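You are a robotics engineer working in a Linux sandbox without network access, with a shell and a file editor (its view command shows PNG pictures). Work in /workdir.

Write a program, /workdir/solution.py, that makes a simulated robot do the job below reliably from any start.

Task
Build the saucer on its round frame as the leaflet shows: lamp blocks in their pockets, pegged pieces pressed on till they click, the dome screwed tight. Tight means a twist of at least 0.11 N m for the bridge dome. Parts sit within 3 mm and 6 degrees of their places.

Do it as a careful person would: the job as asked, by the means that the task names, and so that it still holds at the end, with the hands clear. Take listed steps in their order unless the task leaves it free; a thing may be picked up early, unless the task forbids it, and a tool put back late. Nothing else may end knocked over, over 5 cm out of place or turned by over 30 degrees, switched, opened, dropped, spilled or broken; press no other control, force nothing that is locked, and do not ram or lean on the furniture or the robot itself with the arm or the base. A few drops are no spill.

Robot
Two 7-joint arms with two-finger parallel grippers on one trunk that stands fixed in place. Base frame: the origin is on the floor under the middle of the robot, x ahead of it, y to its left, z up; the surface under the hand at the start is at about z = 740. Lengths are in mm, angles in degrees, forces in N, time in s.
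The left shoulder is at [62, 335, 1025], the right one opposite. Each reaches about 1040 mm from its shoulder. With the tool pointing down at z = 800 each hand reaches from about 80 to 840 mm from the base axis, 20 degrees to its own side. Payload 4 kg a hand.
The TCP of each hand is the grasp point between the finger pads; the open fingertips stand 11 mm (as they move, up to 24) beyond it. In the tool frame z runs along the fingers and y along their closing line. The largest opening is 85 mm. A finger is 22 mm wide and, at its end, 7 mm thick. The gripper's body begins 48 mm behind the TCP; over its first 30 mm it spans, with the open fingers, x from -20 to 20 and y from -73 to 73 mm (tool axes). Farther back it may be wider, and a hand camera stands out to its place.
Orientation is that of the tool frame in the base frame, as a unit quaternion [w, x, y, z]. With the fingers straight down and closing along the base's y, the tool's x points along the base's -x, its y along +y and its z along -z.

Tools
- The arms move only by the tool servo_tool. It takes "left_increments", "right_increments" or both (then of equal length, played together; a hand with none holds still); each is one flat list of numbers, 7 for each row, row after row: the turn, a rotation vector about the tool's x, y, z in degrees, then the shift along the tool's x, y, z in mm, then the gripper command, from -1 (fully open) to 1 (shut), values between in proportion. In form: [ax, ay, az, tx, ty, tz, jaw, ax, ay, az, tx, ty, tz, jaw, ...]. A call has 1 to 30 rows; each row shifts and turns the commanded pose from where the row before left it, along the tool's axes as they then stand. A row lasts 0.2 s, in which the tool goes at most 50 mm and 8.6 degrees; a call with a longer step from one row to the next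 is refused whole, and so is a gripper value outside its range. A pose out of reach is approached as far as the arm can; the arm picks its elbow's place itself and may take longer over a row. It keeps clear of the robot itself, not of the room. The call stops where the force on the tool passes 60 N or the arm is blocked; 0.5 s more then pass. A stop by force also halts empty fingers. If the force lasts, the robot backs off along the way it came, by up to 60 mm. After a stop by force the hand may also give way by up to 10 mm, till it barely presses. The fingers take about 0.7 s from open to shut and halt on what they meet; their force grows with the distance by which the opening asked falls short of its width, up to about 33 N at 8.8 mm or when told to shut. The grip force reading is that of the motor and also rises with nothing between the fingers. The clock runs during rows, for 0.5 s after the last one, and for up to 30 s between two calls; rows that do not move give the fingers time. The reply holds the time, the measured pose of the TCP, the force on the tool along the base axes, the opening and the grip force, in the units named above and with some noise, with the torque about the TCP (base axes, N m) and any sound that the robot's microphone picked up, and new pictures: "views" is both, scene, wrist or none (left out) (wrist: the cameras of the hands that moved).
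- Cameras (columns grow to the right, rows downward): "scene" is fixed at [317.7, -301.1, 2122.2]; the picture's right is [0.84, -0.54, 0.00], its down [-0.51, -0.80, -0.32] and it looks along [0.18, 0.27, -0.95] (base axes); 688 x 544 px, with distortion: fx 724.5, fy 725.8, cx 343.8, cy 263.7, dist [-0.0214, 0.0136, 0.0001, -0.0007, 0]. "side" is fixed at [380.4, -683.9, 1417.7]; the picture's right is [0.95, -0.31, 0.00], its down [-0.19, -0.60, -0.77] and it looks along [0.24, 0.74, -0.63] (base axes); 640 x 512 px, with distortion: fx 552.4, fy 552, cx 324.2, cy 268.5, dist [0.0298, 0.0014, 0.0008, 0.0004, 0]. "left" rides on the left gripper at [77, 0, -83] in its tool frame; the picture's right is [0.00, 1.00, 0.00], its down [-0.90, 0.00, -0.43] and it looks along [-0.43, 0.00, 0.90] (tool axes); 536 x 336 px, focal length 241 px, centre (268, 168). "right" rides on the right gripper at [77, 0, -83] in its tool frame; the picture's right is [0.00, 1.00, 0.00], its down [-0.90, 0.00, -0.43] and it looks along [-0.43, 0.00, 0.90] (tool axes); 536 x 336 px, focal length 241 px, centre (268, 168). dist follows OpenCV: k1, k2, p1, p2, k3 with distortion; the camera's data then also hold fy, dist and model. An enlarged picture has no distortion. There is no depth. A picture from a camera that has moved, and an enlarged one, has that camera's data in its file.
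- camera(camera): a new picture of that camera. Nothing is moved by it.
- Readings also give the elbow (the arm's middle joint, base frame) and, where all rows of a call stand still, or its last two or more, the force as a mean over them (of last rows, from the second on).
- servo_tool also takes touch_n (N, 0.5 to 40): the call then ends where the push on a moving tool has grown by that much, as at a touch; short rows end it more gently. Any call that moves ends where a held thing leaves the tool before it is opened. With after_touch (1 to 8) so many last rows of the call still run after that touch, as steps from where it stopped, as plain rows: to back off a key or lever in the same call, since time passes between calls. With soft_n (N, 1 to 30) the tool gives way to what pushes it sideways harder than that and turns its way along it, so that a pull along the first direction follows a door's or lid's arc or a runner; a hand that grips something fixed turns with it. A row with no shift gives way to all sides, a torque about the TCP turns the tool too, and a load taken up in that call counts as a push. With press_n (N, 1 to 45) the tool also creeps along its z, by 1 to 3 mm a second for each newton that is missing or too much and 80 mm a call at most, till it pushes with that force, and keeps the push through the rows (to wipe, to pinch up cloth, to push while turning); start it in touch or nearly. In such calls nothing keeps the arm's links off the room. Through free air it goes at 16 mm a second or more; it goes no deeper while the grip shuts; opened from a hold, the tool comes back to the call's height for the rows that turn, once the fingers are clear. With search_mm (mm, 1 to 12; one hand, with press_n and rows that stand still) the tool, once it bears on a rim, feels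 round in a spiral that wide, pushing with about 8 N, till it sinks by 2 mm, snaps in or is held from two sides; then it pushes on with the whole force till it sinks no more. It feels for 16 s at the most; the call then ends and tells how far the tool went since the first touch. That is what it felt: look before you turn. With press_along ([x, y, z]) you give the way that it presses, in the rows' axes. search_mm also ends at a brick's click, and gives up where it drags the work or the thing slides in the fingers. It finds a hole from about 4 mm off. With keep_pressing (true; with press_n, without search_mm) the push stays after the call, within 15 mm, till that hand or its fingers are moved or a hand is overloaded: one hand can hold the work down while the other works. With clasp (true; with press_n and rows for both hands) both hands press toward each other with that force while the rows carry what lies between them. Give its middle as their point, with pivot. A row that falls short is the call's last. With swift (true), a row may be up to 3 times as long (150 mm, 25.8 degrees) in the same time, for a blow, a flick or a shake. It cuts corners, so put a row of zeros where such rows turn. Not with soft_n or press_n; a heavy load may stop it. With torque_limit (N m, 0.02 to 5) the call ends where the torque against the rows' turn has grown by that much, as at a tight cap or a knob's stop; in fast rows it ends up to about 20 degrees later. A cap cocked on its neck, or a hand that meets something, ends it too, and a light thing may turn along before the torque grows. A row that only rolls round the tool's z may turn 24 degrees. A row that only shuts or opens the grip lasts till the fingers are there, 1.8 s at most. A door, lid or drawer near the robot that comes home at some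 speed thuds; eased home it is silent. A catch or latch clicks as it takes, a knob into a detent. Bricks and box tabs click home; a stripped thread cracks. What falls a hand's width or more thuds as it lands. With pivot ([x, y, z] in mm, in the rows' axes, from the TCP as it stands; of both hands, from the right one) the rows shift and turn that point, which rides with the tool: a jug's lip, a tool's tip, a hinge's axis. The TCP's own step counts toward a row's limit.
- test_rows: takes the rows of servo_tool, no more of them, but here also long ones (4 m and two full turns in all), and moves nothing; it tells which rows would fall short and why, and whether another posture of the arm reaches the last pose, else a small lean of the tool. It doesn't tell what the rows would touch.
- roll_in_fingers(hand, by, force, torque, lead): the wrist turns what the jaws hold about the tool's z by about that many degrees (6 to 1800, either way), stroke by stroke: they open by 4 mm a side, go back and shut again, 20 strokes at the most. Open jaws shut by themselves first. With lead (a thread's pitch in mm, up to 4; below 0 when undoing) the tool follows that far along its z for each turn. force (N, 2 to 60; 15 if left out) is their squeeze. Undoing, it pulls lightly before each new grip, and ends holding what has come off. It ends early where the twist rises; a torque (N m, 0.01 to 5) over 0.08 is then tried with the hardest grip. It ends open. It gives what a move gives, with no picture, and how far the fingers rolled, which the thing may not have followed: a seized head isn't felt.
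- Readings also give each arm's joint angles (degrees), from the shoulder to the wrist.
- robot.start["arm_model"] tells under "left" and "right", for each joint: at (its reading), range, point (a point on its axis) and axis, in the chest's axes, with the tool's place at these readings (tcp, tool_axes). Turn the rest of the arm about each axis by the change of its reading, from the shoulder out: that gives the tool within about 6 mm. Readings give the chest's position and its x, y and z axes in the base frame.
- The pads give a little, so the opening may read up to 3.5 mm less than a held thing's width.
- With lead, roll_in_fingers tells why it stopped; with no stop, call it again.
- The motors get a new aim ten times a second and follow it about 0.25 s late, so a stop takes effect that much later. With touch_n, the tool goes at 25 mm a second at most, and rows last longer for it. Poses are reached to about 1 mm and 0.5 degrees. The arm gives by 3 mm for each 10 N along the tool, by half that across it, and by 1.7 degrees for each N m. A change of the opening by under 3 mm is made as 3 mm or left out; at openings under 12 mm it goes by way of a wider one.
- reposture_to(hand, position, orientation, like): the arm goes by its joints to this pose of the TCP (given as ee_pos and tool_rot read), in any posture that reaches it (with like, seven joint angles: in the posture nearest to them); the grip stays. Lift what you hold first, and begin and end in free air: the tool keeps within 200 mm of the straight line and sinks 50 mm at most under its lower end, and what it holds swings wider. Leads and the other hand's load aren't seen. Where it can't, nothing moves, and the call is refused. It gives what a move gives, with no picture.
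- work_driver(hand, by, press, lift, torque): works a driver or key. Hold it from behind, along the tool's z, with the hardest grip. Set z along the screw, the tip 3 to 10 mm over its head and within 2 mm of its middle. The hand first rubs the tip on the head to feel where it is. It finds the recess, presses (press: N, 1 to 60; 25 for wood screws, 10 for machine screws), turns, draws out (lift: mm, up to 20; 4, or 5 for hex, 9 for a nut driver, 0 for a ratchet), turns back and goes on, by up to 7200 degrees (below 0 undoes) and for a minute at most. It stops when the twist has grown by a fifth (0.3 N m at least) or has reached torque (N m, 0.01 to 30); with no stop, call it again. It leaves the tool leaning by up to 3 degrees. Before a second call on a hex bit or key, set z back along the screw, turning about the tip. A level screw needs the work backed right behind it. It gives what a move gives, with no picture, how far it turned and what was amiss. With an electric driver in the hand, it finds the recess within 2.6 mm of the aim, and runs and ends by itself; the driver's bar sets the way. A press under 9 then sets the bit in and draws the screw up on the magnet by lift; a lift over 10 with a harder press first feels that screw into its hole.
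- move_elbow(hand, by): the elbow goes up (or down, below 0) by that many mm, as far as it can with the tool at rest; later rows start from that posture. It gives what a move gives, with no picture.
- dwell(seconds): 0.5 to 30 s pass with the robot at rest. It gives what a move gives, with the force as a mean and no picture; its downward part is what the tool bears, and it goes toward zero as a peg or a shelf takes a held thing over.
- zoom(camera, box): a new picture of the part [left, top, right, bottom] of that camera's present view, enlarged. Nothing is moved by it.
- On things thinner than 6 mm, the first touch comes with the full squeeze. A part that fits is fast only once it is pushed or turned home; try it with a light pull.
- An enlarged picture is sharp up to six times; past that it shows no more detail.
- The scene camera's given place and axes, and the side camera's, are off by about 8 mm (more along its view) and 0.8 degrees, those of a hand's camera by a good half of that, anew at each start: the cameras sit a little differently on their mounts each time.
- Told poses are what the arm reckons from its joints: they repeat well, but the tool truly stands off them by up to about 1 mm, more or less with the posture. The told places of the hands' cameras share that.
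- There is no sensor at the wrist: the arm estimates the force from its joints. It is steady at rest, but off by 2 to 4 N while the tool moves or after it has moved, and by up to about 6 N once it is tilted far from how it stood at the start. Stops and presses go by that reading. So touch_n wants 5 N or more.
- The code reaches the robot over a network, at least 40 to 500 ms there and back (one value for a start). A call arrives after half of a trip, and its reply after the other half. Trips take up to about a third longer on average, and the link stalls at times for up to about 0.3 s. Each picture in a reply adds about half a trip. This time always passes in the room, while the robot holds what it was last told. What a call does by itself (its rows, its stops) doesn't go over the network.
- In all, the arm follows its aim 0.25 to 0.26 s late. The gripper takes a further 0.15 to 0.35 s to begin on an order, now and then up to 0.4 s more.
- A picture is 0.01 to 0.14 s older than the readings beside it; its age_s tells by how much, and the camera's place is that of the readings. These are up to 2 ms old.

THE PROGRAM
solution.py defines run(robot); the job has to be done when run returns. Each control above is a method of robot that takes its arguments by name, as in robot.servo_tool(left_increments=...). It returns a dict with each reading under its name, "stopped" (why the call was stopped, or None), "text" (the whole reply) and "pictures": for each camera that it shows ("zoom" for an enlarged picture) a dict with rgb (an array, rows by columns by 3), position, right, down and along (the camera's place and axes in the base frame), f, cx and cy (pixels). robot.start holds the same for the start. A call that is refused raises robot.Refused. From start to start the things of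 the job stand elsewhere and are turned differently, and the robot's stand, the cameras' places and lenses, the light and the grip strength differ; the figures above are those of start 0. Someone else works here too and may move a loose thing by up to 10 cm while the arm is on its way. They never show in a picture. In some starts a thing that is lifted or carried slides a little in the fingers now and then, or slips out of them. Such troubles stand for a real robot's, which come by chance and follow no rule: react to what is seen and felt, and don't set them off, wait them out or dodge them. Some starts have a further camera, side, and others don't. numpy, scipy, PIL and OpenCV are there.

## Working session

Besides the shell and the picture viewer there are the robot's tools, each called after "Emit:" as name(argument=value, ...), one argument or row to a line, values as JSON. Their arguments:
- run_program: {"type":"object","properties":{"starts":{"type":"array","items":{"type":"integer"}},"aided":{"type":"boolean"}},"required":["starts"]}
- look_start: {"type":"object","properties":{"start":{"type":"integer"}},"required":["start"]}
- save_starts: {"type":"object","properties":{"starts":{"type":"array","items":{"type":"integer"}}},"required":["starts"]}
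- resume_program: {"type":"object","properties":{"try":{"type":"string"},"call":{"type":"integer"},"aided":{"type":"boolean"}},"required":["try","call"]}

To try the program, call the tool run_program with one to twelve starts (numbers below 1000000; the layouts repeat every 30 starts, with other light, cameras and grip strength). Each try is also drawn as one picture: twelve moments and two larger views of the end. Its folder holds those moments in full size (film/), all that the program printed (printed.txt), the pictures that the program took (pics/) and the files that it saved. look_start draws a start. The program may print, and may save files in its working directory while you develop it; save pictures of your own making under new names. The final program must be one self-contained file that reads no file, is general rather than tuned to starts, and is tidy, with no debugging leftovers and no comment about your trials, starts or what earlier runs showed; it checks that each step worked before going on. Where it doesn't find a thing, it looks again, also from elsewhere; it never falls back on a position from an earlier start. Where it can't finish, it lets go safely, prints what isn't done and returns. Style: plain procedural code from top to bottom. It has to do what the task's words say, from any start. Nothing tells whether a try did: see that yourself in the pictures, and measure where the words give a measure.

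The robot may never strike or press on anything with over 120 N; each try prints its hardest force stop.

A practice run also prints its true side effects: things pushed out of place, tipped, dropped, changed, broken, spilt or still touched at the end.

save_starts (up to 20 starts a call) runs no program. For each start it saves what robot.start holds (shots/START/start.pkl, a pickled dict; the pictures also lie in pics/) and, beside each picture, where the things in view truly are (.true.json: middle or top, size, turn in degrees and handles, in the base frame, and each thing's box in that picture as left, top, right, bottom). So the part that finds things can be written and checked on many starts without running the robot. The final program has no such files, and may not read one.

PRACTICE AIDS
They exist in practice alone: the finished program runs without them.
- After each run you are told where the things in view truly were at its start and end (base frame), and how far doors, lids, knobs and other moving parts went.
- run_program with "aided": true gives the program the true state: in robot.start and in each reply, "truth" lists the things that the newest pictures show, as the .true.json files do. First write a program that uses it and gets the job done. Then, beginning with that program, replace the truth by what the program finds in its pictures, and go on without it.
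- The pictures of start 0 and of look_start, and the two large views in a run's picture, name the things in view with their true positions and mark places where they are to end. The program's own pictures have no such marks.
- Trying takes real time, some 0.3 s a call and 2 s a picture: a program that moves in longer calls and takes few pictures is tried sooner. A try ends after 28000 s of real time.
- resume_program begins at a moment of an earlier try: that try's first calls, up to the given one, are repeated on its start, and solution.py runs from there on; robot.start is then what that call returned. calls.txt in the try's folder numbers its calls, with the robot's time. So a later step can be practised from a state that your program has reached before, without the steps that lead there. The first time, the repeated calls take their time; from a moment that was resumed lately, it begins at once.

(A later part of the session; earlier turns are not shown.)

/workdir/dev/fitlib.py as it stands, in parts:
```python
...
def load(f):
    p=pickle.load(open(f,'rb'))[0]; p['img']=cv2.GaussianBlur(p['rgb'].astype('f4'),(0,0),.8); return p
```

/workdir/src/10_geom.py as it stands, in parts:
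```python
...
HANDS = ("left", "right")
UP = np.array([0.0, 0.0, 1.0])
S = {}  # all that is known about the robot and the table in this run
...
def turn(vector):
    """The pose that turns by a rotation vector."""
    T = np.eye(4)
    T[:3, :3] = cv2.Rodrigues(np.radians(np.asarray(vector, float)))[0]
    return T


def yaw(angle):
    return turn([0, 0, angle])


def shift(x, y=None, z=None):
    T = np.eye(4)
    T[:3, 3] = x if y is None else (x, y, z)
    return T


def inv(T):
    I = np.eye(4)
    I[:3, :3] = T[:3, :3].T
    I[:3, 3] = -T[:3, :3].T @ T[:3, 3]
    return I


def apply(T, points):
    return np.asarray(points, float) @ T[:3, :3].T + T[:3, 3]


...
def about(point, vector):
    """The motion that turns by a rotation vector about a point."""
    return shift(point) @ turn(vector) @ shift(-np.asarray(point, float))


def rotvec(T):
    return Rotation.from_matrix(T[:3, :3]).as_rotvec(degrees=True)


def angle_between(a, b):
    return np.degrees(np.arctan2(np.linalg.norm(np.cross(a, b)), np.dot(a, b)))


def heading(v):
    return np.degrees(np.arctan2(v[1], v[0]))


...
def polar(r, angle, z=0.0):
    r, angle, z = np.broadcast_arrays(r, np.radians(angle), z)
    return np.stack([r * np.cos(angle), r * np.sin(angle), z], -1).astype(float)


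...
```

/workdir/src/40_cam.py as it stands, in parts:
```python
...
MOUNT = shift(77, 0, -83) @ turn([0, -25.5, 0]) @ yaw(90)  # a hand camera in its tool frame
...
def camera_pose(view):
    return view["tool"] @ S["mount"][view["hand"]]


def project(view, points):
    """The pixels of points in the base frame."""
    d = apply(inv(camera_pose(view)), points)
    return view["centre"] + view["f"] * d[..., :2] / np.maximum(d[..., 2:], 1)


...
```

View /workdir/v/a.png

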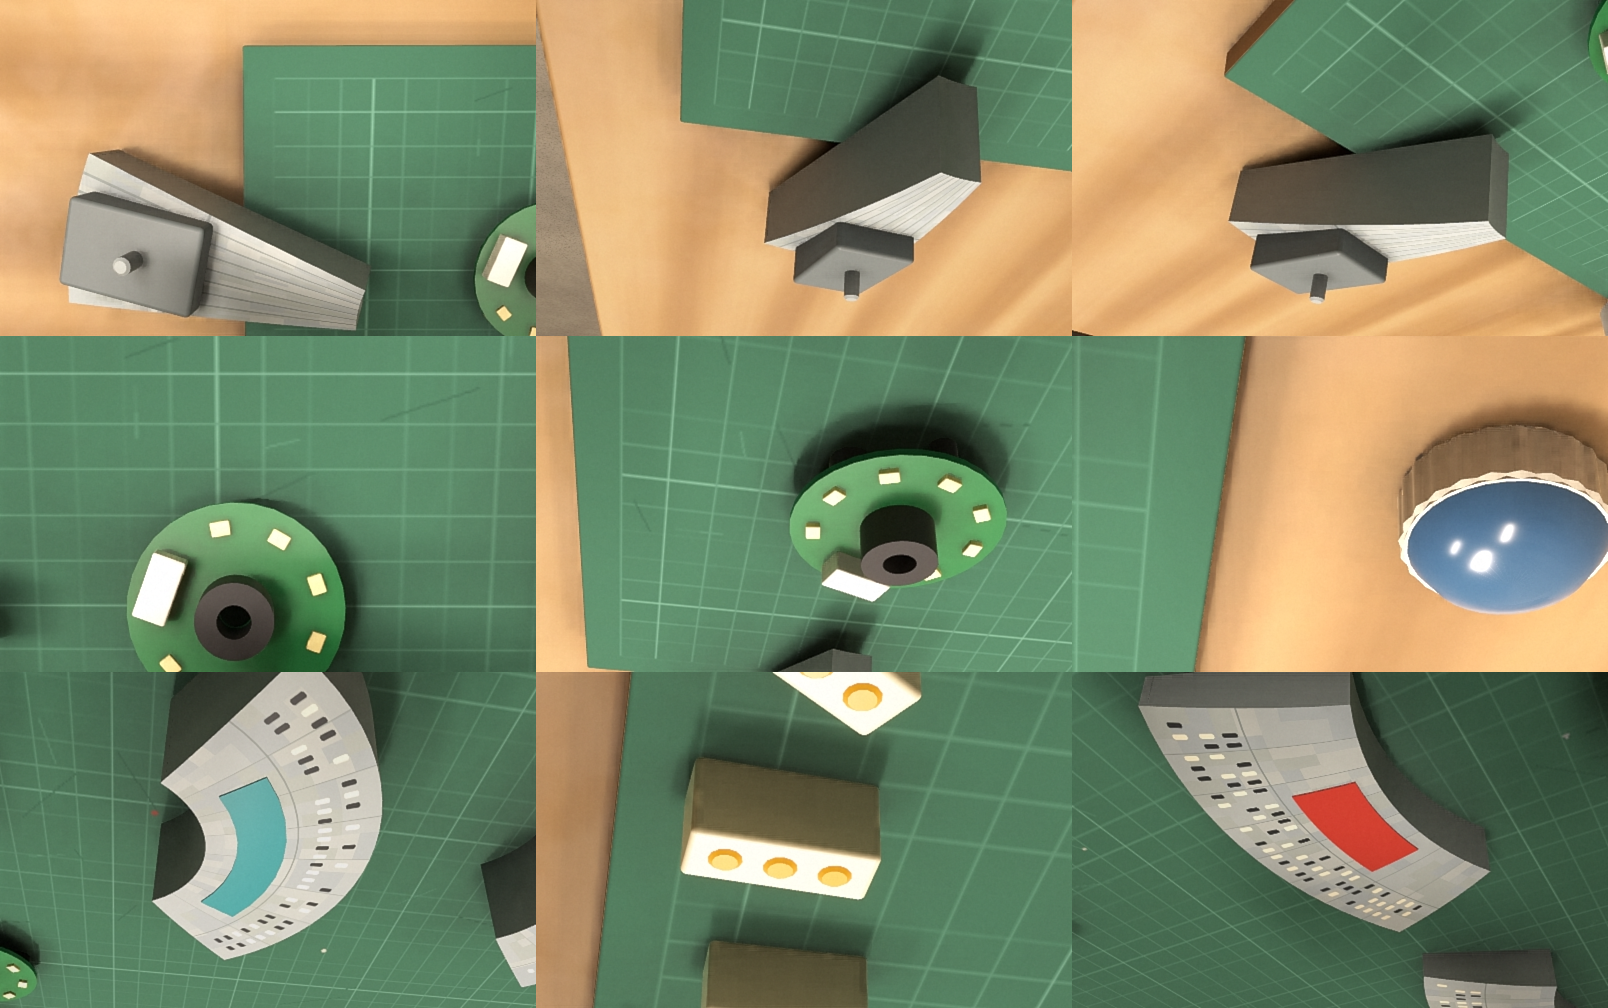

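View /workdir/runs/005_start7/frame1.png

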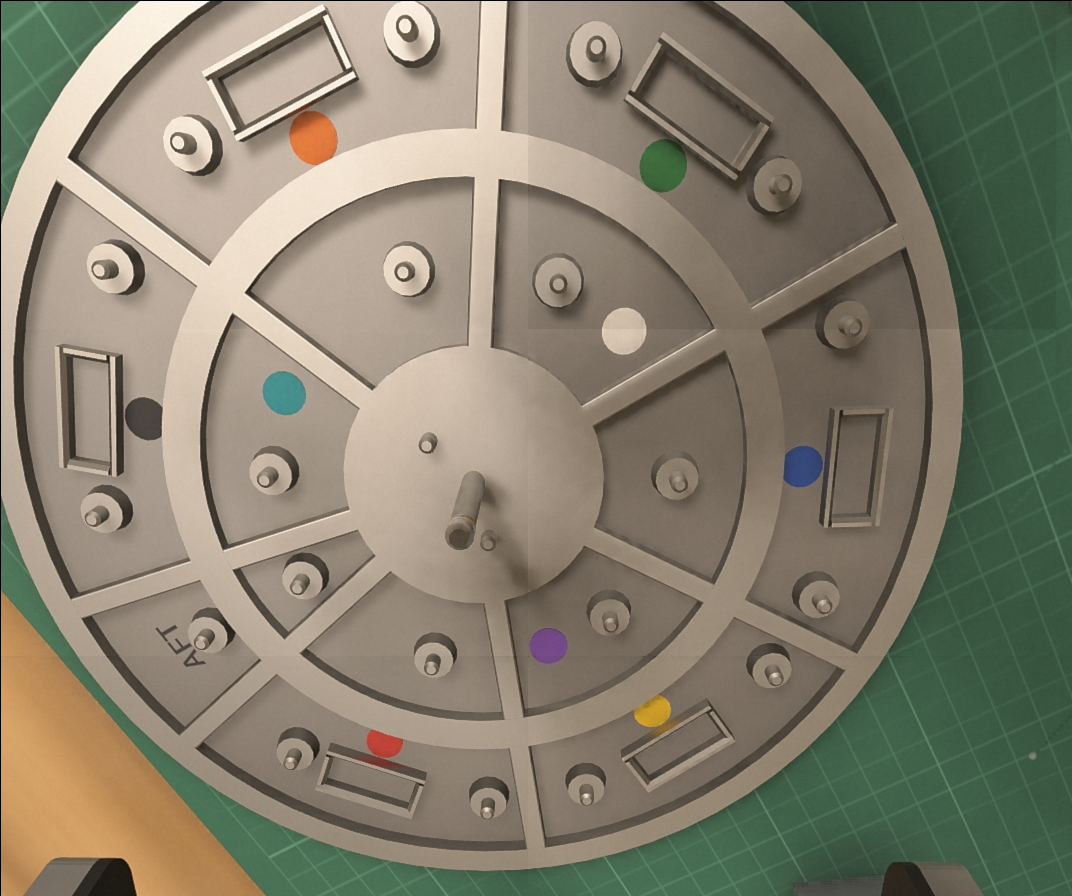

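```bash
cd /workdir; cat > src/50_shapes.py <<'E'


# ---------------------------------------------------------------- shapes

CELL = 0.4  # the grid of a solid's height maps


def piece(rings, colour, cut=0):
    """Outlines stacked from bottom to top.  With cut 1 it is a hollow from above, with -1 from below."""
    return {"rings": np.array(rings, float), "colour": colour, "cut": cut}


def drum(profile, colour, cut=0):
    """A round piece from a list of (radius, height)."""
    angles = np.linspace(0, 360, max(24, int(2.2 * np.max(profile, 0)[0])), endpoint=False)
    return piece([polar(r, angles, z) for r, z in profile], colour, cut)


def block(profile, colour, cut=0):
    """A square piece from a list of (half length, half width, height)."""
    along, across = (np.linspace(-1, 1, max(2, int(half)), endpoint=False) for half in profile[0][:2])
    x = np.r_[along, 1 + 0 * across, -along, -1 + 0 * across]
    y = np.r_[-1 + 0 * along, across, 1 + 0 * along, -across]
    return piece([np.c_[a * x, b * y, z + 0 * x] for a, b, z in profile], colour, cut)


def sector(inner, outer, half, low, high, colour, cut=0):
    """A piece of a ring about the saucer's axis.  Its heights are functions of the radius."""
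    side = np.linspace(inner, outer, int((outer - inner) / 2.2), endpoint=False)
    out, back = (np.linspace(-half, half, int(r * half / 65) + 2, endpoint=False) for r in (outer, inner))
    r = np.r_[side, outer + 0 * out, inner + outer - side, inner + 0 * back]
    angle = np.r_[-half + 0 * side, out, half + 0 * side, -back]
    return piece([polar(r, angle, low(r)), polar(r, angle, high(r))], colour, cut)


def moved(T, *pieces):
    return [{**p, "rings": apply(T, p["rings"])} for p in pieces]


def units(vectors):
    return vectors / np.maximum(np.linalg.norm(vectors, axis=-1, keepdims=True), 1e-9)


def mesh(p):
    """The edges of a piece as rows of (point, direction, normal, other normal), and its side faces."""
    rings = p["rings"] * [1, 1, -1] if p["cut"] < 0 else p["rings"]
    rings = rings[::-1] if p["cut"] < 0 else rings
    along = np.roll(rings, -1, 1) - rings
    middles = rings + along / 2
    rise = np.diff(rings, axis=0)
    sides = units(np.cross(along[1:] + along[:-1], np.diff(middles, axis=0))) * (-1 if p["cut"] else 1)
    faces = np.concatenate([0 * sides[:1] - UP, sides, 0 * sides[:1] + UP])
    edges = [np.stack([middles, units(along), faces[:-1], faces[1:]], -2).reshape(-1, 4, 3)]
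    spots = []
    for band, normals in enumerate(sides):
        count = int(np.abs(rise[band, :, 2]).max() / 2.5 + 0.7)
        for share in (np.arange(count) + 0.5) / max(count, 1):
            points = rings[band] + share * rise[band]
            edges.append(np.stack([points, units(rise[band]), np.roll(normals, 1, 0), normals], 1))
            spots.append(np.stack([points + along[band] / 2, normals], 1))
    edges, spots = np.concatenate(edges), np.concatenate(spots + [np.zeros((0, 2, 3))])
    flip = [1, 1, -1 if p["cut"] < 0 else 1]
    return edges * flip, spots * flip


def contains(solid, points):
    """Which points, in a solid's own frame, lie inside it."""
    cells = np.clip(((points[..., :2] - solid["low"][:2]) / CELL + 0.5).astype(int), 0, np.array(solid["top"].shape) - 1)
    cells = cells[..., 0], cells[..., 1]
    return (points[..., 2] < solid["top"][cells]) & (points[..., 2] > solid["bottom"][cells])


def build(pieces):
    """A solid: its height maps, the edges that may show, and spots of its surface with their colours."""
    corners = np.concatenate([p["rings"].reshape(-1, 3) for p in pieces])
    low, high = corners.min(0) - 1, corners.max(0) + 1
    x, y = np.meshgrid(*(np.arange(low[i], high[i], CELL) for i in (0, 1)), indexing="ij")
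    radius = np.hypot(x, y)
    top, bottom, paint = np.full(x.shape, -99.0), np.full(x.shape, 99.0), np.zeros(x.shape, np.uint8)
    for p in pieces:
        for ring in p["rings"]:
            outline = np.round((ring[:, 1::-1] - low[1::-1]) / CELL * 16).astype(np.int32)
            where = np.nonzero(cv2.fillPoly(np.zeros(x.shape, np.uint8), [outline], 1, shift=4))
            radii = np.hypot(ring[:, 0], ring[:, 1])
            z = np.interp(radius[where], np.sort(radii), ring[np.argsort(radii), 2])
            before = top[where]
            if p["cut"] >= 0:
                top[where] = np.minimum(before, z) if p["cut"] else np.maximum(before, z)
            if p["cut"] <= 0:
                bottom[where] = np.maximum(bottom[where], z) if p["cut"] else np.minimum(bottom[where], z)
            paint[where] = np.where(top[where] != before, COLOURS.index(p["colour"]), paint[where])
    solid = {"low": low, "high": high, "top": top, "bottom": bottom}

    meshes = [mesh(p) for p in pieces]
    edges = np.concatenate([m[0] for m in meshes])
    steep = np.where(np.abs(edges[:, 2:3, 2]) < np.abs(edges[:, 3:4, 2]), edges[:, 2], edges[:, 3])
    level = (edges[:, 2] + edges[:, 3] - steep)[:, 2:] * UP
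    solid["edges"] = edges[~contains(solid, edges[:, 0] + 0.7 * steep - 0.03 * level)]

    plain = (cv2.dilate(paint, np.ones((5, 5))) == cv2.erode(paint, np.ones((5, 5)))) & (top > bottom)
    every = int(np.clip(np.sqrt(plain.sum() / 300), 3, 10))
    plain &= (np.indices(x.shape) % every == 0).all(0)
    lids = [np.stack([np.c_[x[plain], y[plain], z[plain]], np.tile(way * UP, (plain.sum(), 1))], 1)
            for z, way in ((top, 1), (bottom, -1))]
    spots = np.concatenate(lids + [m[1] for m in meshes])
    colours = np.concatenate([paint[plain], np.full(plain.sum(), COLOURS.index(pieces[0]["colour"]))]
                             + [np.full(len(m[1]), COLOURS.index(p["colour"])) for m, p in zip(meshes, pieces)])
    bare = ~contains(solid, spots[:, 0] + 0.7 * spots[:, 1])
    solid["spots"], solid["colours"] = spots[bare], colours[bare]
    solid["points"] = np.concatenate([solid["edges"][:, 0], solid["spots"][:, 0]])
    filled = top > bottom
    solid["centre"] = np.array([x[filled].mean(), y[filled].mean(), (top + bottom)[filled].mean() / 2])
    solid["size"] = np.linalg.norm(solid["points"] - solid["centre"], axis=1).max()
    return solid


# ---------------------------------------------------------------- the kit

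COLOURS = ["none", "grey", "black", "white", "cream", "red", "orange", "yellow", "green", "teal", "blue", "purple",
           "amber", "board", "dome", "metal", "mat", "wood"]
FLOOR, DECK = 3.0, 8.0  # the frame's floor and the top of its ribs
PANELS = {"yellow": 96, "blue": 152, "red": 40, "black": -40, "orange": -96, "green": -152}
HULLS = {"teal": -68, "white": 180, "purple": 68}
POCKET = 94.5


def level(z):
    return lambda r: z + 0 * r


def vault(inner, outer, high, drop, lift=0.0):
    """The top of a deck piece, which falls away towards its rim."""
    return lambda r: high + lift - drop * np.clip((r - inner) / (outer - inner), 0, 1) ** 1.6


def frame_pieces():
    pieces = [drum([(118, 0), (118, DECK)], "grey"), drum([(111, FLOOR), (111, DECK)], "grey", 1),
              drum([(76, FLOOR), (76, DECK)], "grey"), drum([(67, FLOOR), (67, DECK)], "grey", 1),
              drum([(32, FLOOR), (32, DECK)], "grey"), drum([(2.9, DECK), (2.9, 51.5)], "metal")]
    for angle in (12, 68, 124, 180, -124, -68, -12):
        pieces += moved(yaw(angle) @ shift(72, 0, 0), block([(42, 2.6, FLOOR), (42, 2.6, DECK)], "grey"))
    bosses = [(94, a) for a in (26, 61, 78.5, 117, 131, 173, -166, -137, -113.5, -81, -61, -25)]
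    bosses += [(50, a) for a in (46, 104, 151, -144, -104, -32)] + [(52, 0), (83, 0)]
    for r, angle in bosses:
        pieces += moved(shift(polar(r, angle)), drum([(5.2, FLOOR), (5.2, DECK)], "grey"),
                        drum([(1.8, DECK), (1.8, DECK + 5), (1.2, DECK + 6)], "grey"))
    for y in (-14, 14):
        pieces += moved(shift(4.8, y, 0), drum([(1.8, DECK), (1.8, DECK + 3), (1.2, DECK + 3.5)], "grey"))
    for colour, angle in PANELS.items():
        pieces += moved(shift(polar(81.5, angle)), drum([(5.2, FLOOR), (5.2, FLOOR + 0.1)], colour))
        pieces += moved(pocket_seat(angle), block([(14.4, 6.4, 0), (14.4, 6.4, 4.6)], "grey"),
                        block([(12.5, 5.0, 0), (13.3, 5.3, 4.6)], "grey", 1))
    for colour, angle in HULLS.items():
        pieces += moved(shift(polar(50, angle + 14)), drum([(5.2, FLOOR), (5.2, FLOOR + 0.1)], colour))
    return pieces


def pocket_seat(angle):
    return yaw(angle) @ shift(POCKET, 0, FLOOR) @ yaw(90)


def lamp_pieces():
    pieces = [block([(12, 4.5, 0), (12, 4.5, 12)], "cream")]
    for x in (-7, 0, 7):
        pieces += moved(shift(x, 0, 0), drum([(2.1, 12), (2.1, 12.6)], "amber"))
    return pieces


def panel_pieces(colour):
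    top = 72, 117, 14.7, 5.6
    return [sector(72, 117, 27.5, level(0), vault(*top), "grey"),
            sector(76.5, 92.5, 11, vault(*top), vault(*top, 0.4), colour)]


def hull_pieces(colour):
    top = 28, 71, 28, 4
    return [sector(28, 71, 55.5, level(0), vault(*top), "grey"),
            sector(35.7, 47.8, 36.4, vault(*top), vault(*top, 0.4), colour)]


def wedge_pieces():
    top = 28, 117, 28, 8
    pieces = [sector(28, 117, 11.5, level(0), vault(*top), "grey")]
    pieces += moved(shift(9.5, 0, 0), sector(20.5, 105.5, 11.5, level(0), level(18), "grey", -1))
    for x in (52, 83):
        pieces += moved(shift(x, 0, 0), drum([(5, 0), (5, 18)], "grey"), drum([(2.4, 0), (2.4, 7)], "grey", -1))
    return pieces + moved(shift(92, 0, 0), block([(20, 13, 20), (20, 13, 33)], "grey"),
                          drum([(1.8, 33), (1.8, 39), (1.2, 40)], "grey"))


def board_pieces():
    pieces = [drum([(23, 8), (23, 9.6)], "board"), drum([(8, 0), (8, 19)], "black"),
              drum([(3.45, 0), (3.45, 19)], "black", 1)]
    pieces += moved(shift(-16.5, 0, 0), block([(3.5, 7, 9.6), (3.5, 7, 14.9)], "white"))
    for angle in range(-120, 121, 40):
        pieces += moved(yaw(angle) @ shift(18, 0, 0), block([(1.5, 2, 9.6), (1.5, 2, 11)], "cream"))
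    return pieces


def tower_pieces():
    return [drum([(27, 0), (27, 34.7), (25.2, 36.7)], "grey"), drum([(3.4, 0), (3.4, 36.7)], "black", 1)]


def dome_pieces():
    cap = [(15 * np.cos(a), 10.5 + 9 * np.sin(a)) for a in np.radians(np.arange(0, 90, 10))]
    return [drum([(16.5, 0), (16.5, 10.5)], "metal"), drum(cap, "dome")]


def beacon_pieces():
    return [drum([(6.8, 0), (6.8, 12.2), (6, 13)], "red")]


def make_solids():
    pieces = {"frame": frame_pieces(), "lamp": lamp_pieces(), "board": board_pieces(), "wedge": wedge_pieces(),
              "tower": tower_pieces(), "dome": dome_pieces(), "beacon": beacon_pieces()}
    pieces.update({colour + " panel": panel_pieces(colour) for colour in PANELS})
    pieces.update({colour + " hull": hull_pieces(colour) for colour in HULLS})
    S["pieces"] = pieces
    S["solids"] = {name: build(pieces[name]) for name in pieces}
E
cat > dev/lib.py <<'E'
import pickle,sys,glob,time,json,os
os.chdir('/workdir')
exec(compile(''.join(open(f).read() for f in sorted(glob.glob('src/*.py'))),'solution_dev','exec'))
np.set_printoptions(precision=2,suppress=True,linewidth=160)
S['mount']={h:MOUNT for h in HANDS}
S['table']=740.0
E
python - <<'E'
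import sys; sys.path.insert(0,'/workdir/dev')
from lib import *
t=time.time(); make_solids(); print(time.time()-t)
for k,s in S['solids'].items(): print(k,len(s['edges']),len(s['spots']),s['centre'],round(s['size'],1),s['top'].shape)
E
```

```text
0.32852625846862793
frame 13184 12020 [0.01 0.01 2.53] 118.1 (595, 595)
lamp 368 268 [0.2  0.1  6.06] 14.1 (65, 28)
board 854 1376 [ 0.04 -0.01  9.09] 23.0 (120, 120)
wedge 3475 3347 [81.02  0.01 21.01] 57.6 (229, 122)
tower 1470 1969 [ 0.01  0.03 18.22] 32.6 (140, 140)
dome 711 1188 [ 0.   -0.01  7.51] 18.1 (88, 88)
beacon 216 298 [0.07 0.05 6.41] 9.4 (39, 39)
yellow panel 1064 1442 [92.65  0.01  6.18] 55.4 (138, 276)
blue panel 1064 1442 [92.65  0.01  6.18] 55.4 (138, 276)
red panel 1064 1442 [92.65  0.01  6.18] 55.4 (138, 276)
black panel 1064 1442 [92.65  0.01  6.18] 55.4 (138, 276)
orange panel 1064 1442 [92.65  0.01  6.18] 55.4 (138, 276)
green panel 1064 1442 [92.65  0.01  6.18] 55.4 (138, 276)
teal hull 1730 2083 [44.77  0.03 13.11] 59.9 (143, 298)
white hull 1730 2083 [44.77  0.03 13.11] 59.9 (143, 298)
purple hull 1730 2083 [44.77  0.03 13.11] 59.9 (143, 298)
```

```bash
cd /workdir; python - <<'E'
import re
s=open('src/50_shapes.py').read()
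s=s.replace('''    solid["edges"] = edges[~contains(solid, edges[:, 0] + 0.7 * steep - 0.03 * level)]
''','''    bent = (edges[:, 2] * edges[:, 3]).sum(1) < 0.99999
    solid["edges"] = edges[bent & ~contains(solid, edges[:, 0] + 0.7 * steep - 0.03 * flat)]
''').replace('''    level = (edges[:, 2] + edges[:, 3] - steep)[:, 2:] * UP''','''    flat = (edges[:, 2] + edges[:, 3] - steep)[:, 2:] * UP''')
open('src/50_shapes.py','w').write(s)
E
cat > src/55_gripper.py <<'E'


# ---------------------------------------------------------------- the gripper's shape

def fingertip(opening):
    """How far the fingertips stand beyond the TCP."""
    return np.sqrt(57.5 ** 2 - (opening / 2 - 5.7) ** 2) - 33


def gripper_boxes(opening):
    """The gripper as boxes (lowest corner, highest corner) in the tool frame; the two fingertips come first."""
    tip, pad = fingertip(opening), opening / 2
    finger = [[[-11, pad, tip - 18], [11, pad + 7.5, tip]],
              [[-11, pad, tip - 38], [11, pad + 14, tip - 18]],
              [[-19, 0, -78], [19, pad + 33, tip - 38]]]
    boxes = [[[a[0], min(s * a[1], s * b[1]), a[2]], [b[0], max(s * a[1], s * b[1]), b[2]]]
             for a, b in finger for s in (1, -1)]
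    boxes += [[[-38, -66, -100], [38, 66, -70]], [[-46, -46, -330], [46, 46, -100]], [[30, -46, -125], [100, 46, -68]]]
    return np.array(boxes, float)
E
cat > src/60_fit.py <<'E'


# ---------------------------------------------------------------- fitting a solid's edges to pictures

def span_in_box(starts, rays, low, high):
    """The shares of their lengths at which rays enter and leave a box."""
    rays = np.where(np.abs(rays) < 1e-9, 1e-9, rays)
    a, b = (low - starts) / rays, (high - starts) / rays
    return np.maximum(np.minimum(a, b).max(-1), 0), np.minimum(np.maximum(a, b).min(-1), 1)


def behind(solid, pose, points, eye):
    """Which points a solid hides from the eye."""
    starts = apply(inv(pose), points)
    rays = apply(inv(pose), eye) - starts
    enter, leave = span_in_box(starts, rays, solid["low"], solid["high"])
    hidden = leave > enter
    shares = enter[hidden, None] + (leave - enter)[hidden, None] * np.linspace(0, 1, 28) ** 1.5
    hidden[hidden] = contains(solid, starts[hidden, None] + shares[..., None] * rays[hidden, None]).any(1)
    return hidden


def in_sight(solid, pose, view, points, normals, others=()):
    """Which surface points lie in the picture, hidden neither by solids nor by the fingers."""
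    eye = camera_pose(view)[:3, 3]
    pixels = project(view, points)
    seen = ((pixels > 4) & (pixels < np.array(view["rgb"].shape[1::-1]) - 5)).all(1)
    starts = apply(inv(view["tool"]), points[seen])[:, None]
    boxes = gripper_boxes(view["gap"])[:4] + [[-1.2, -0.5, 0], [1.2, 0.5, 1.2]]
    enter, leave = span_in_box(starts, apply(inv(view["tool"]), eye) - starts, boxes[:, 0], boxes[:, 1])
    seen[seen] = (leave < enter).all(1)
    lifted = points + 0.7 * normals + 0.5 * units(eye - points)
    for other in [(solid, pose), *others]:
        seen[seen] = ~behind(*other, lifted[seen], eye)
    return seen


def facing_edges(solid, pose, towards):
    """The creases and outlines that face an eye: points, directions, outward normals and how clear they are."""
    edges = solid["edges"] @ pose[:3, :3].T
    points, directions, normals = edges[:, 0] + pose[:3, 3], edges[:, 1], edges[:, 2:]
    front = (normals * (towards - points)[:, None]).sum(2) > 0
    crease = (normals[:, 0] * normals[:, 1]).sum(1) < 0.85
    shown = (front[:, 0] != front[:, 1]) | (front[:, 0] & crease)
    normals = normals[shown] * front[shown, :, None]
    lit = normals[:, :, 2].max(1)
    clear = np.interp(lit, [0.2, 0.8], [0.3, 1.0])
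    return points[shown], directions[shown], units(normals.sum(1)), clear


def visible_edges(solid, pose, view, others=(), most=900):
    points, directions, normals, clear = facing_edges(solid, pose, camera_pose(view)[:3, 3])
    keep = np.nonzero(in_sight(solid, pose, view, points, normals, others))[0]
    keep = keep[np.linspace(0, len(keep) - 1, min(most, len(keep))).astype(int)]
    return apply(inv(pose), points[keep]), directions[keep] @ pose[:3, :3], clear[keep]


def smoothed(view, level):
    """The picture, made smaller by so many halvings."""
    if level not in view.setdefault("levels", {}):
        view["levels"][level] = cv2.pyrDown(smoothed(view, level - 1)) if level else cv2.GaussianBlur(
            view["rgb"].astype(np.float32), (0, 0), 0.7)
    return view["levels"][level]


def find_edges(view, pixels, normals, reach):
    """Looks along each normal for the nearest clear edge.  Gives its offset in pixels and its strength."""
    level = int(np.clip(np.log2(reach / 4.5), 0, 3))
    scale = 2 ** level
    offsets = np.arange(-np.ceil(2 * reach / scale) - 2, np.ceil(2 * reach / scale) + 3) / 2
    line = pixels[:, None] / scale + offsets[:, None] * normals[:, None]
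    beside = 1.3 * normals[:, None, ::-1] * [1, -1]
    colours = sum(cv2.remap(smoothed(view, level), (line + side * beside).astype(np.float32), None,
                            cv2.INTER_CUBIC, borderMode=cv2.BORDER_REPLICATE) for side in (-1, 0, 1)) / 3
    slope = np.linalg.norm(colours[:, 2:] - colours[:, :-2], axis=2)
    before, here, after, offsets = slope[:, :-2], slope[:, 1:-1], slope[:, 2:], offsets[2:-2] * scale
    strength = np.where((here >= before) & (here > after), here / (here + 15), 0)
    best = np.arange(len(pixels)), np.argmax(strength * np.exp(-0.5 * (offsets / reach) ** 2), 1)
    fine = 0.25 * scale * (before[best] - after[best]) / np.minimum(before[best] - 2 * here[best] + after[best], -1e-6)
    return offsets[best[1]] + np.clip(fine, -scale / 4, scale / 4), strength[best]


def edge_rows(solid, pose, view, edges, reach):
    """For each edge point: how a motion of the solid shifts it, its miss (both in mm) and its strength."""
    camera = camera_pose(view)
    points = apply(pose, edges[0])
    pixels = project(view, points)
    normals = units((project(view, points + 0.1 * edges[1] @ pose[:3, :3].T) - pixels)[:, ::-1] * [1, -1])
    local = apply(inv(camera), points)
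    size = np.maximum(local[:, 2], 20) / view["f"]
    pull = np.c_[normals, -(normals * local[:, :2]).sum(1) / np.maximum(local[:, 2], 20)] @ camera[:3, :3].T
    offsets, strength = find_edges(view, pixels, normals, np.clip(reach / size.mean(), 1.6, 50))
    levers = np.radians(np.cross(points - apply(pose, solid["centre"]), pull))
    return np.c_[pull, levers], offsets * size, strength, size.mean()


def nudged(solid, pose, step):
    return shift(step[:3]) @ about(apply(pose, solid["centre"]), step[3:]) @ pose


def fit(solid, pose, views, reaches=(5, 3, 2, 1, 0.5), doubt=(10, 10, 10, 15, 15, 15), others=()):
    """Moves a solid till its edges lie on those of the pictures.

    The search for edges narrows through the reaches.  The doubt tells how far the given pose may be off.
    Gives the pose, the share of the edges that were met, and the information matrix.
    """
    prior, start = np.diag(1 / np.array(doubt, float) ** 2), pose
    met, information = 0.0, prior
    for reach in reaches:
        seen = [(view, visible_edges(solid, pose, view, others)) for view in views]
        seen = [(view, edges) for view, edges in seen if len(edges[0]) > 8]
        if not seen:
            return pose, 0.0, prior
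        clear = np.concatenate([edges[2] for _, edges in seen])
        for _ in range(2):
            rows = [edge_rows(solid, pose, view, edges, reach) for view, edges in seen]
            J, miss, strength = (np.concatenate([row[i] for row in rows]) for i in range(3))
            pixel = np.concatenate([np.full(len(row[1]), row[3]) for row in rows])
            spread = np.maximum(reach / 3, 0.5 * pixel + 0.05)
            gone = np.r_[apply(pose, solid["centre"]) - apply(start, solid["centre"]), rotvec(pose @ inv(start))]
            step = np.zeros(6)
            for softness in (2, 1.5, 1, 1):
                close = 1 / (1 + ((miss - J @ step) / (softness * spread)) ** 2)
                weights = 0.15 * clear * strength ** 2 * (close / spread) ** 2
                information = J.T @ (weights[:, None] * J) + prior
                step = np.linalg.solve(information, J.T @ (weights * miss) - prior @ gone)
            pose = nudged(solid, pose, step)
        hits = np.minimum(1.6 * strength, 1) * np.exp(-((miss - J @ step) / (pixel + 0.25)) ** 2)
        met = hits @ clear / clear.sum()
    return pose, met, information
E
cat >> dev/lib.py <<'E'
def old_view(f,hand='right',gap=85):
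    p=pickle.load(open(f,'rb'))
    p=p[0] if isinstance(p,(tuple,list)) else p
    told=shift(p['position']); told[:3,:3]=Rotation.from_matrix(np.stack([p['right'],p['down'],p['along']],1)).as_matrix()
    return dict(hand=hand,tool=told@inv(MOUNT),gap=gap,f=p['f'],rgb=p['rgb'],centre=np.array([p['cx'],p['cy']])-.5)
def draw(view,things,scale=1,others=(),crop=None):
    im=cv2.resize(view['rgb'][:,:,::-1],None,fx=scale,fy=scale,interpolation=cv2.INTER_CUBIC).copy()
    al=[]
    for solid,pose in things:
        e=visible_edges(solid,pose,view,others,most=5000)
        for (u,v),c in zip(project(view,apply(pose,e[0])),e[2]):
            al.append((u*scale,v*scale))
            cv2.circle(im,(int(((u+.5)*scale-.5)*16),int(((v+.5)*scale-.5)*16)),12,(255,0,255) if c>.6 else (255,255,0),-1,cv2.LINE_AA,4)
    if crop and al:
        c=((np.min(al,0)+np.max(al,0))/2).astype(int); im=cv2.getRectSubPix(im,crop,(float(c[0]),float(c[1])))
    return im
def tile(ims,cols,out='v/a.png'):
    H=max(i.shape[0] for i in ims); W=max(i.shape[1] for i in ims); rows=(len(ims)+cols-1)//cols
    m=np.zeros((rows*H,cols*W,3),np.uint8)
    for k,i in enumerate(ims): m[k//cols*H:k//cols*H+i.shape[0],k%cols*W:k%cols*W+i.shape[1]]=i
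    cv2.imwrite(out,m)
def show(T): return '%s yaw %.1f tilt %.1f'%(np.round(T[:3,3],2),heading(T[:3,0]),angle_between(T[:3,2],UP))
E
cat > dev/t2.py <<'E'
from lib import *
make_solids()
m7,ms7,zf,dots=pickle.load(open('dev/ba7.pkl','rb'))
S['mount']['right']=MOUNT@shift(m7[:3])@turn(m7[3:])
V=[old_view(f'runs/005_start7/frame{i}.pkl') for i in range(5)]+[old_view('runs/004_start7/frame.pkl')]
c=np.mean([dots[k] for k in('yellow','orange')],0); a=heading(dots['red']-dots['green']); print(m7,zf)
P=np.array([dots[k] for k in PANELS]); Q=polar(81.5,list(PANELS.values()))[:,:2]
z=((P-P.mean(0))@[1,1j]*np.conj((Q-Q.mean(0))@[1,1j])).sum(); a=np.degrees(np.angle(z))
T=yaw(a); T[:2,3]=P.mean(0)-T[:2,:2]@Q.mean(0); T[2,3]=zf-3
print(show(T)); F=S['solids']['frame']
ims=[]
for v in V:
    t=time.time(); T1,met,H=fit(F,T,[v],(3,2,1,.5)); print(show(T1),round(met,2),np.sqrt(np.diag(np.linalg.inv(H))),round(time.time()-t,2))
    ims.append(draw(v,[(F,T1)],1.3))
cv2.imwrite('v/a.png',ims[1])
pickle.dump(T,open('dev/frame7.pkl','wb'))
E
cd dev; python t2.py
```

```text
[ 4.04 -0.6   6.79 -0.36 -0.31 -0.21] 753.0737567547029
[569.39 -40.52 750.07] yaw -0.1 tilt 0.0
[569.77 -40.59 749.22] yaw -0.1 tilt 0.0 0.91 [0.05 0.04 0.11 0.09 0.09 0.03] 0.11
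[569.24 -40.51 749.02] yaw -0.1 tilt 0.1 0.88 [0.05 0.05 0.12 0.1  0.1  0.03] 0.1
[569.38 -40.42 749.2 ] yaw -0.1 tilt 0.0 0.86 [0.05 0.05 0.12 0.1  0.1  0.04] 0.1
[569.64 -40.68 749.25] yaw -0.1 tilt 0.0 0.91 [0.05 0.04 0.11 0.09 0.09 0.03] 0.1
[569.74 -40.69 749.22] yaw -0.1 tilt 0.0 0.86 [0.09 0.05 0.11 0.06 0.07 0.04] 0.1
[569.49 -40.59 749.06] yaw -0.1 tilt 0.1 0.9 [0.04 0.05 0.16 0.13 0.18 0.04] 0.09
```

View /workdir/v/a.png

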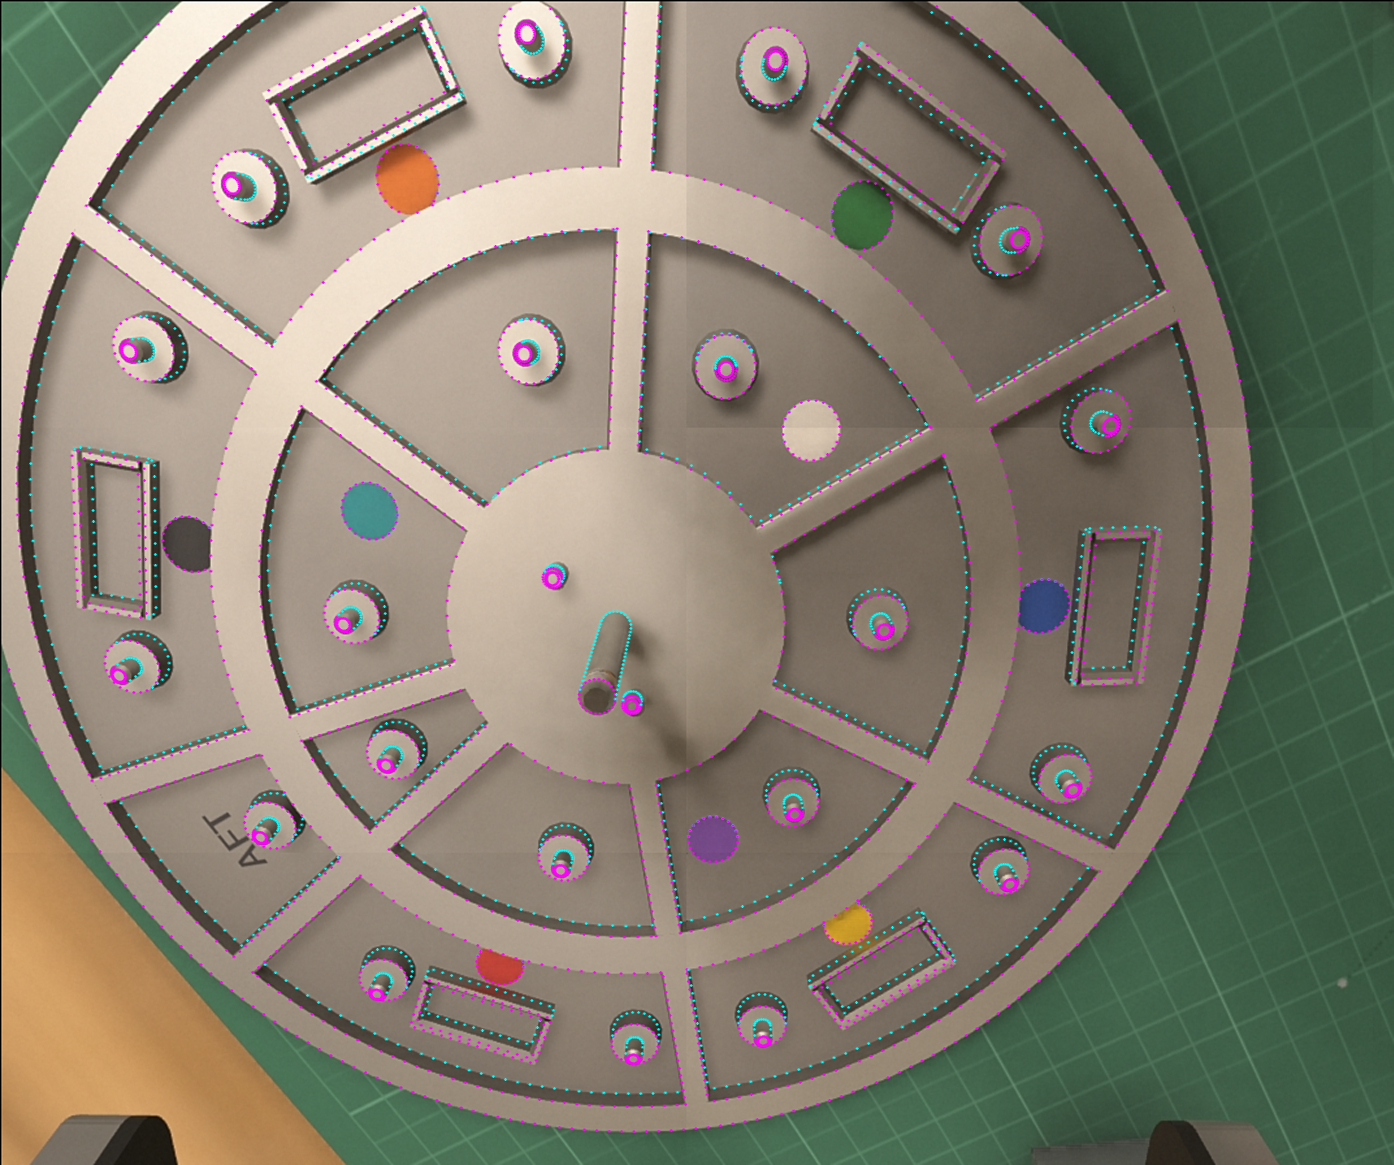

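```bash
cd /workdir; python - <<'E'
s=open('src/50_shapes.py').read()
s=s.replace('''    edges = [np.stack([middles, units(along), faces[:-1], faces[1:]], -2).reshape(-1, 4, 3)]''','''    edges = [np.stack([middles, along, faces[:-1], faces[1:]], -2).reshape(-1, 4, 3)]''')
s=s.replace('''np.stack([points, units(rise[band]), np.roll''','''np.stack([points, rise[band] / count, np.roll''')
s=s.replace("rows of (point, direction, normal, other normal)","rows of (middle, stretch, normal, other normal)")
open('src/50_shapes.py','w').write(s)
s=open('src/60_fit.py').read()
s=s.replace('''    keep = keep[np.linspace(0, len(keep) - 1, min(most, len(keep))).astype(int)]
    return apply(inv(pose), points[keep]), directions[keep] @ pose[:3, :3], clear[keep]
''','''    lengths = np.linalg.norm(directions[keep], axis=1)
    every = max(lengths.sum() / most, 1.0)
    keep = keep[np.diff(np.floor(np.cumsum(lengths) / every), prepend=0) > 0]
    return apply(inv(pose), points[keep]), units(directions[keep]) @ pose[:3, :3], clear[keep]
''')
open('src/60_fit.py','w').write(s)
E
cat >> dev/lib.py <<'E'
SURV=(18,20,22,23,26,4,5,21,28,29,15,11)
def truth(s): return json.load(open(f'shots/{s%30}/pics/000_scene.true.json'))['things']
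def tname(n):
    w=n.split()
    return w[0]+' panel' if 'panel' in n else w[0]+' hull' if 'hull' in n else 'lamp' if 'lamp' in n else 'tower' if 'tower' in n else n
def tpose(t):
    n=tname(t['name']); a=PANELS[n.split()[0]] if 'panel' in n else HULLS[n.split()[0]] if 'hull' in n else 0
    p=apply(yaw(a),S['solids'][n]['points']); c=(p.min(0)+p.max(0))/2
    return shift(t['centre'])@yaw(t['yaw'])@shift(-c)@yaw(a)
def best_views(V,p,k=3,margin=30):
    out=[]
    for v in V:
        uv=project(v,p)
        if (uv>margin).all() and (uv<np.array([536,336])-margin).all(): out.append((np.hypot(*(camera_pose(v)[:2,3]-p[:2])),v))
    return [v for d,v in sorted(out,key=lambda x:x[0])[:k]]
E
cat > dev/t3.py <<'E'
from lib import *
make_solids()
rows=[]
for s in SURV:
    V=pickle.load(open(f'runs/009_start{s}/survey.pkl','rb'))
    for t in truth(s):
        n=tname(t['name']); sol=S['solids'][n]
        if n=='lamp' and t['tilt']>3: continue
        T=tpose(t); c=apply(T,sol['centre'])
        for v in best_views(V,c,2):
            T1,met,H=fit(sol,T,[v],(9,7,5,3,2,1),doubt=(10,10,4,8,8,8) if t['tilt'] else (10,10,4,2,2,4))
            if met<.6: print(s,n,t['tilt'],round(met,2)); continue
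            P=apply(T1,sol['spots'][:,0]); N=sol['spots'][:,1]@T1[:3,:3].T
            ok=(N[:,2]>.7); ok[ok]=in_sight(sol,T1,v,P[ok],N[ok])
            uv=project(v,P[ok]).round().astype(int); col=smoothed(v,0)[uv[:,1],uv[:,0]]
            im=v['rgb'][::3,::3].reshape(-1,3).astype(float)+4; ch=np.log(im[:,[0,2]]/im[:,1:2])
            mat=np.median(im[ch[:,0]<-.2],0) if (ch[:,0]<-.2).sum()>300 else np.full(3,np.nan); wood=np.median(im[(ch[:,0]>.2)&(ch[:,1]<-.3)],0)
            for k in set(sol['colours'][ok]): rows.append((s,v['hand'],n,COLOURS[k],np.median(col[sol['colours'][ok]==k],0)+4,mat,wood))
pickle.dump(rows,open('dev/cols.pkl','wb'))
def ch(c): c=np.array(c); return np.c_[np.log(c[:,[0,2]]/c[:,1:2]),np.log(c.mean(1))]
for k in COLOURS:
    r=[x for x in rows if x[3]==k]
    if r:
        a=ch([x[4] for x in r]); b=a-ch([x[5] for x in r]); print(k,len(r),a.mean(0),a.std(0),'rel mat',np.nanmean(b,0),np.nanstd(b,0),np.nanmin(b[:,2]).round(2),np.nanmax(b[:,2]).round(2))
a=ch([x[5] for x in rows]); print('mat',np.nanmean(a,0),np.nanstd(a,0)); b=ch([x[6] for x in rows]); print('wood',np.nanmean(b,0),np.nanstd(b,0),np.nanmean(b-a,0),np.nanstd(b-a,0))
E
cd dev; time python t3.py 2>&1 | grep -v Warn | tail -50
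```

```text
28 green panel 0 0.3
28 orange panel 0 0.31
28 black panel 0 0.3
28 purple hull 0 0.3
28 purple hull 0 0.32
28 white hull 0 0.26
28 teal hull 0 0.28
29 lamp 0 0.51
29 lamp 0 0.43
29 lamp 0 0.3
29 red panel 0 0.32
29 yellow panel 10 0.29
29 blue panel 0 0.33
29 green panel 0 0.31
29 orange panel 0 0.34
29 orange panel 0 0.24
29 black panel 0 0.31
29 purple hull 0 0.25
29 white hull 0 0.24
29 teal hull 0 0.24
15 red panel 0 0.31
15 yellow panel 0 0.29
15 blue panel 12 0.32
15 green panel 0 0.34
15 orange panel 0 0.29
15 black panel 0 0.33
15 purple hull 0 0.26
15 purple hull 0 0.27
15 white hull 0 0.29
15 white hull 0 0.3
15 teal hull 0 0.31
15 teal hull 0 0.3
11 lamp 0 0.52
11 lamp 0 0.39
11 red panel 0 0.33
11 red panel 0 0.31
11 yellow panel 0 0.3
11 blue panel 0 0.4
11 green panel 0 0.34
11 orange panel 0 0.37
11 black panel 0 0.39
11 black panel 0 0.38
11 purple hull 0 0.28
11 white hull 0 0.26
11 teal hull 0 0.27
grey 14 [ 0.   -0.05  5.43] [0.02 0.03 0.08] rel mat [0.43 0.2  0.79] [0.01 0.01 0.04] 0.68 0.84
cream 78 [ 0.04 -0.16  5.44] [0.03 0.06 0.1 ] rel mat [0.45 0.1  0.93] [0.04 0.06 0.1 ] 0.68 1.14
amber 78 [ 0.17 -0.54  5.22] [0.09 0.24 0.17] rel mat [ 0.58 -0.29  0.71] [0.09 0.24 0.18] 0.42 1.16
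mat [-0.42 -0.25  4.52] [0.03 0.02 0.13]
wood [ 0.27 -0.4   4.83] [0.03 0.04 0.15] [ 0.69 -0.15  0.31] [0.02 0.04 0.11]
real	0m5.101s
user	0m5.179s
sys	0m0.127s
```

```bash
cd /workdir; cat > dev/t4.py <<'E'
from lib import *
make_solids()
s=15; ims=[]
V=pickle.load(open(f'runs/009_start{s}/survey.pkl','rb'))
for t in truth(s):
    n=tname(t['name']); sol=S['solids'][n]
    if n=='lamp': continue
    T=tpose(t); c=apply(T,sol['centre'])
    for v in best_views(V,c,1):
        T1,met,H=fit(sol,T,[v],(9,7,5,3,2,1),doubt=(10,10,4,8,8,8) if t['tilt'] else (10,10,4,2,2,4))
        ims+=[draw(v,[(sol,T)],2,crop=(300,300)),draw(v,[(sol,T1)],2,crop=(300,300))]
tile(ims[:12],6)
E
cd dev; python t4.py
```

```text
(no output)
```

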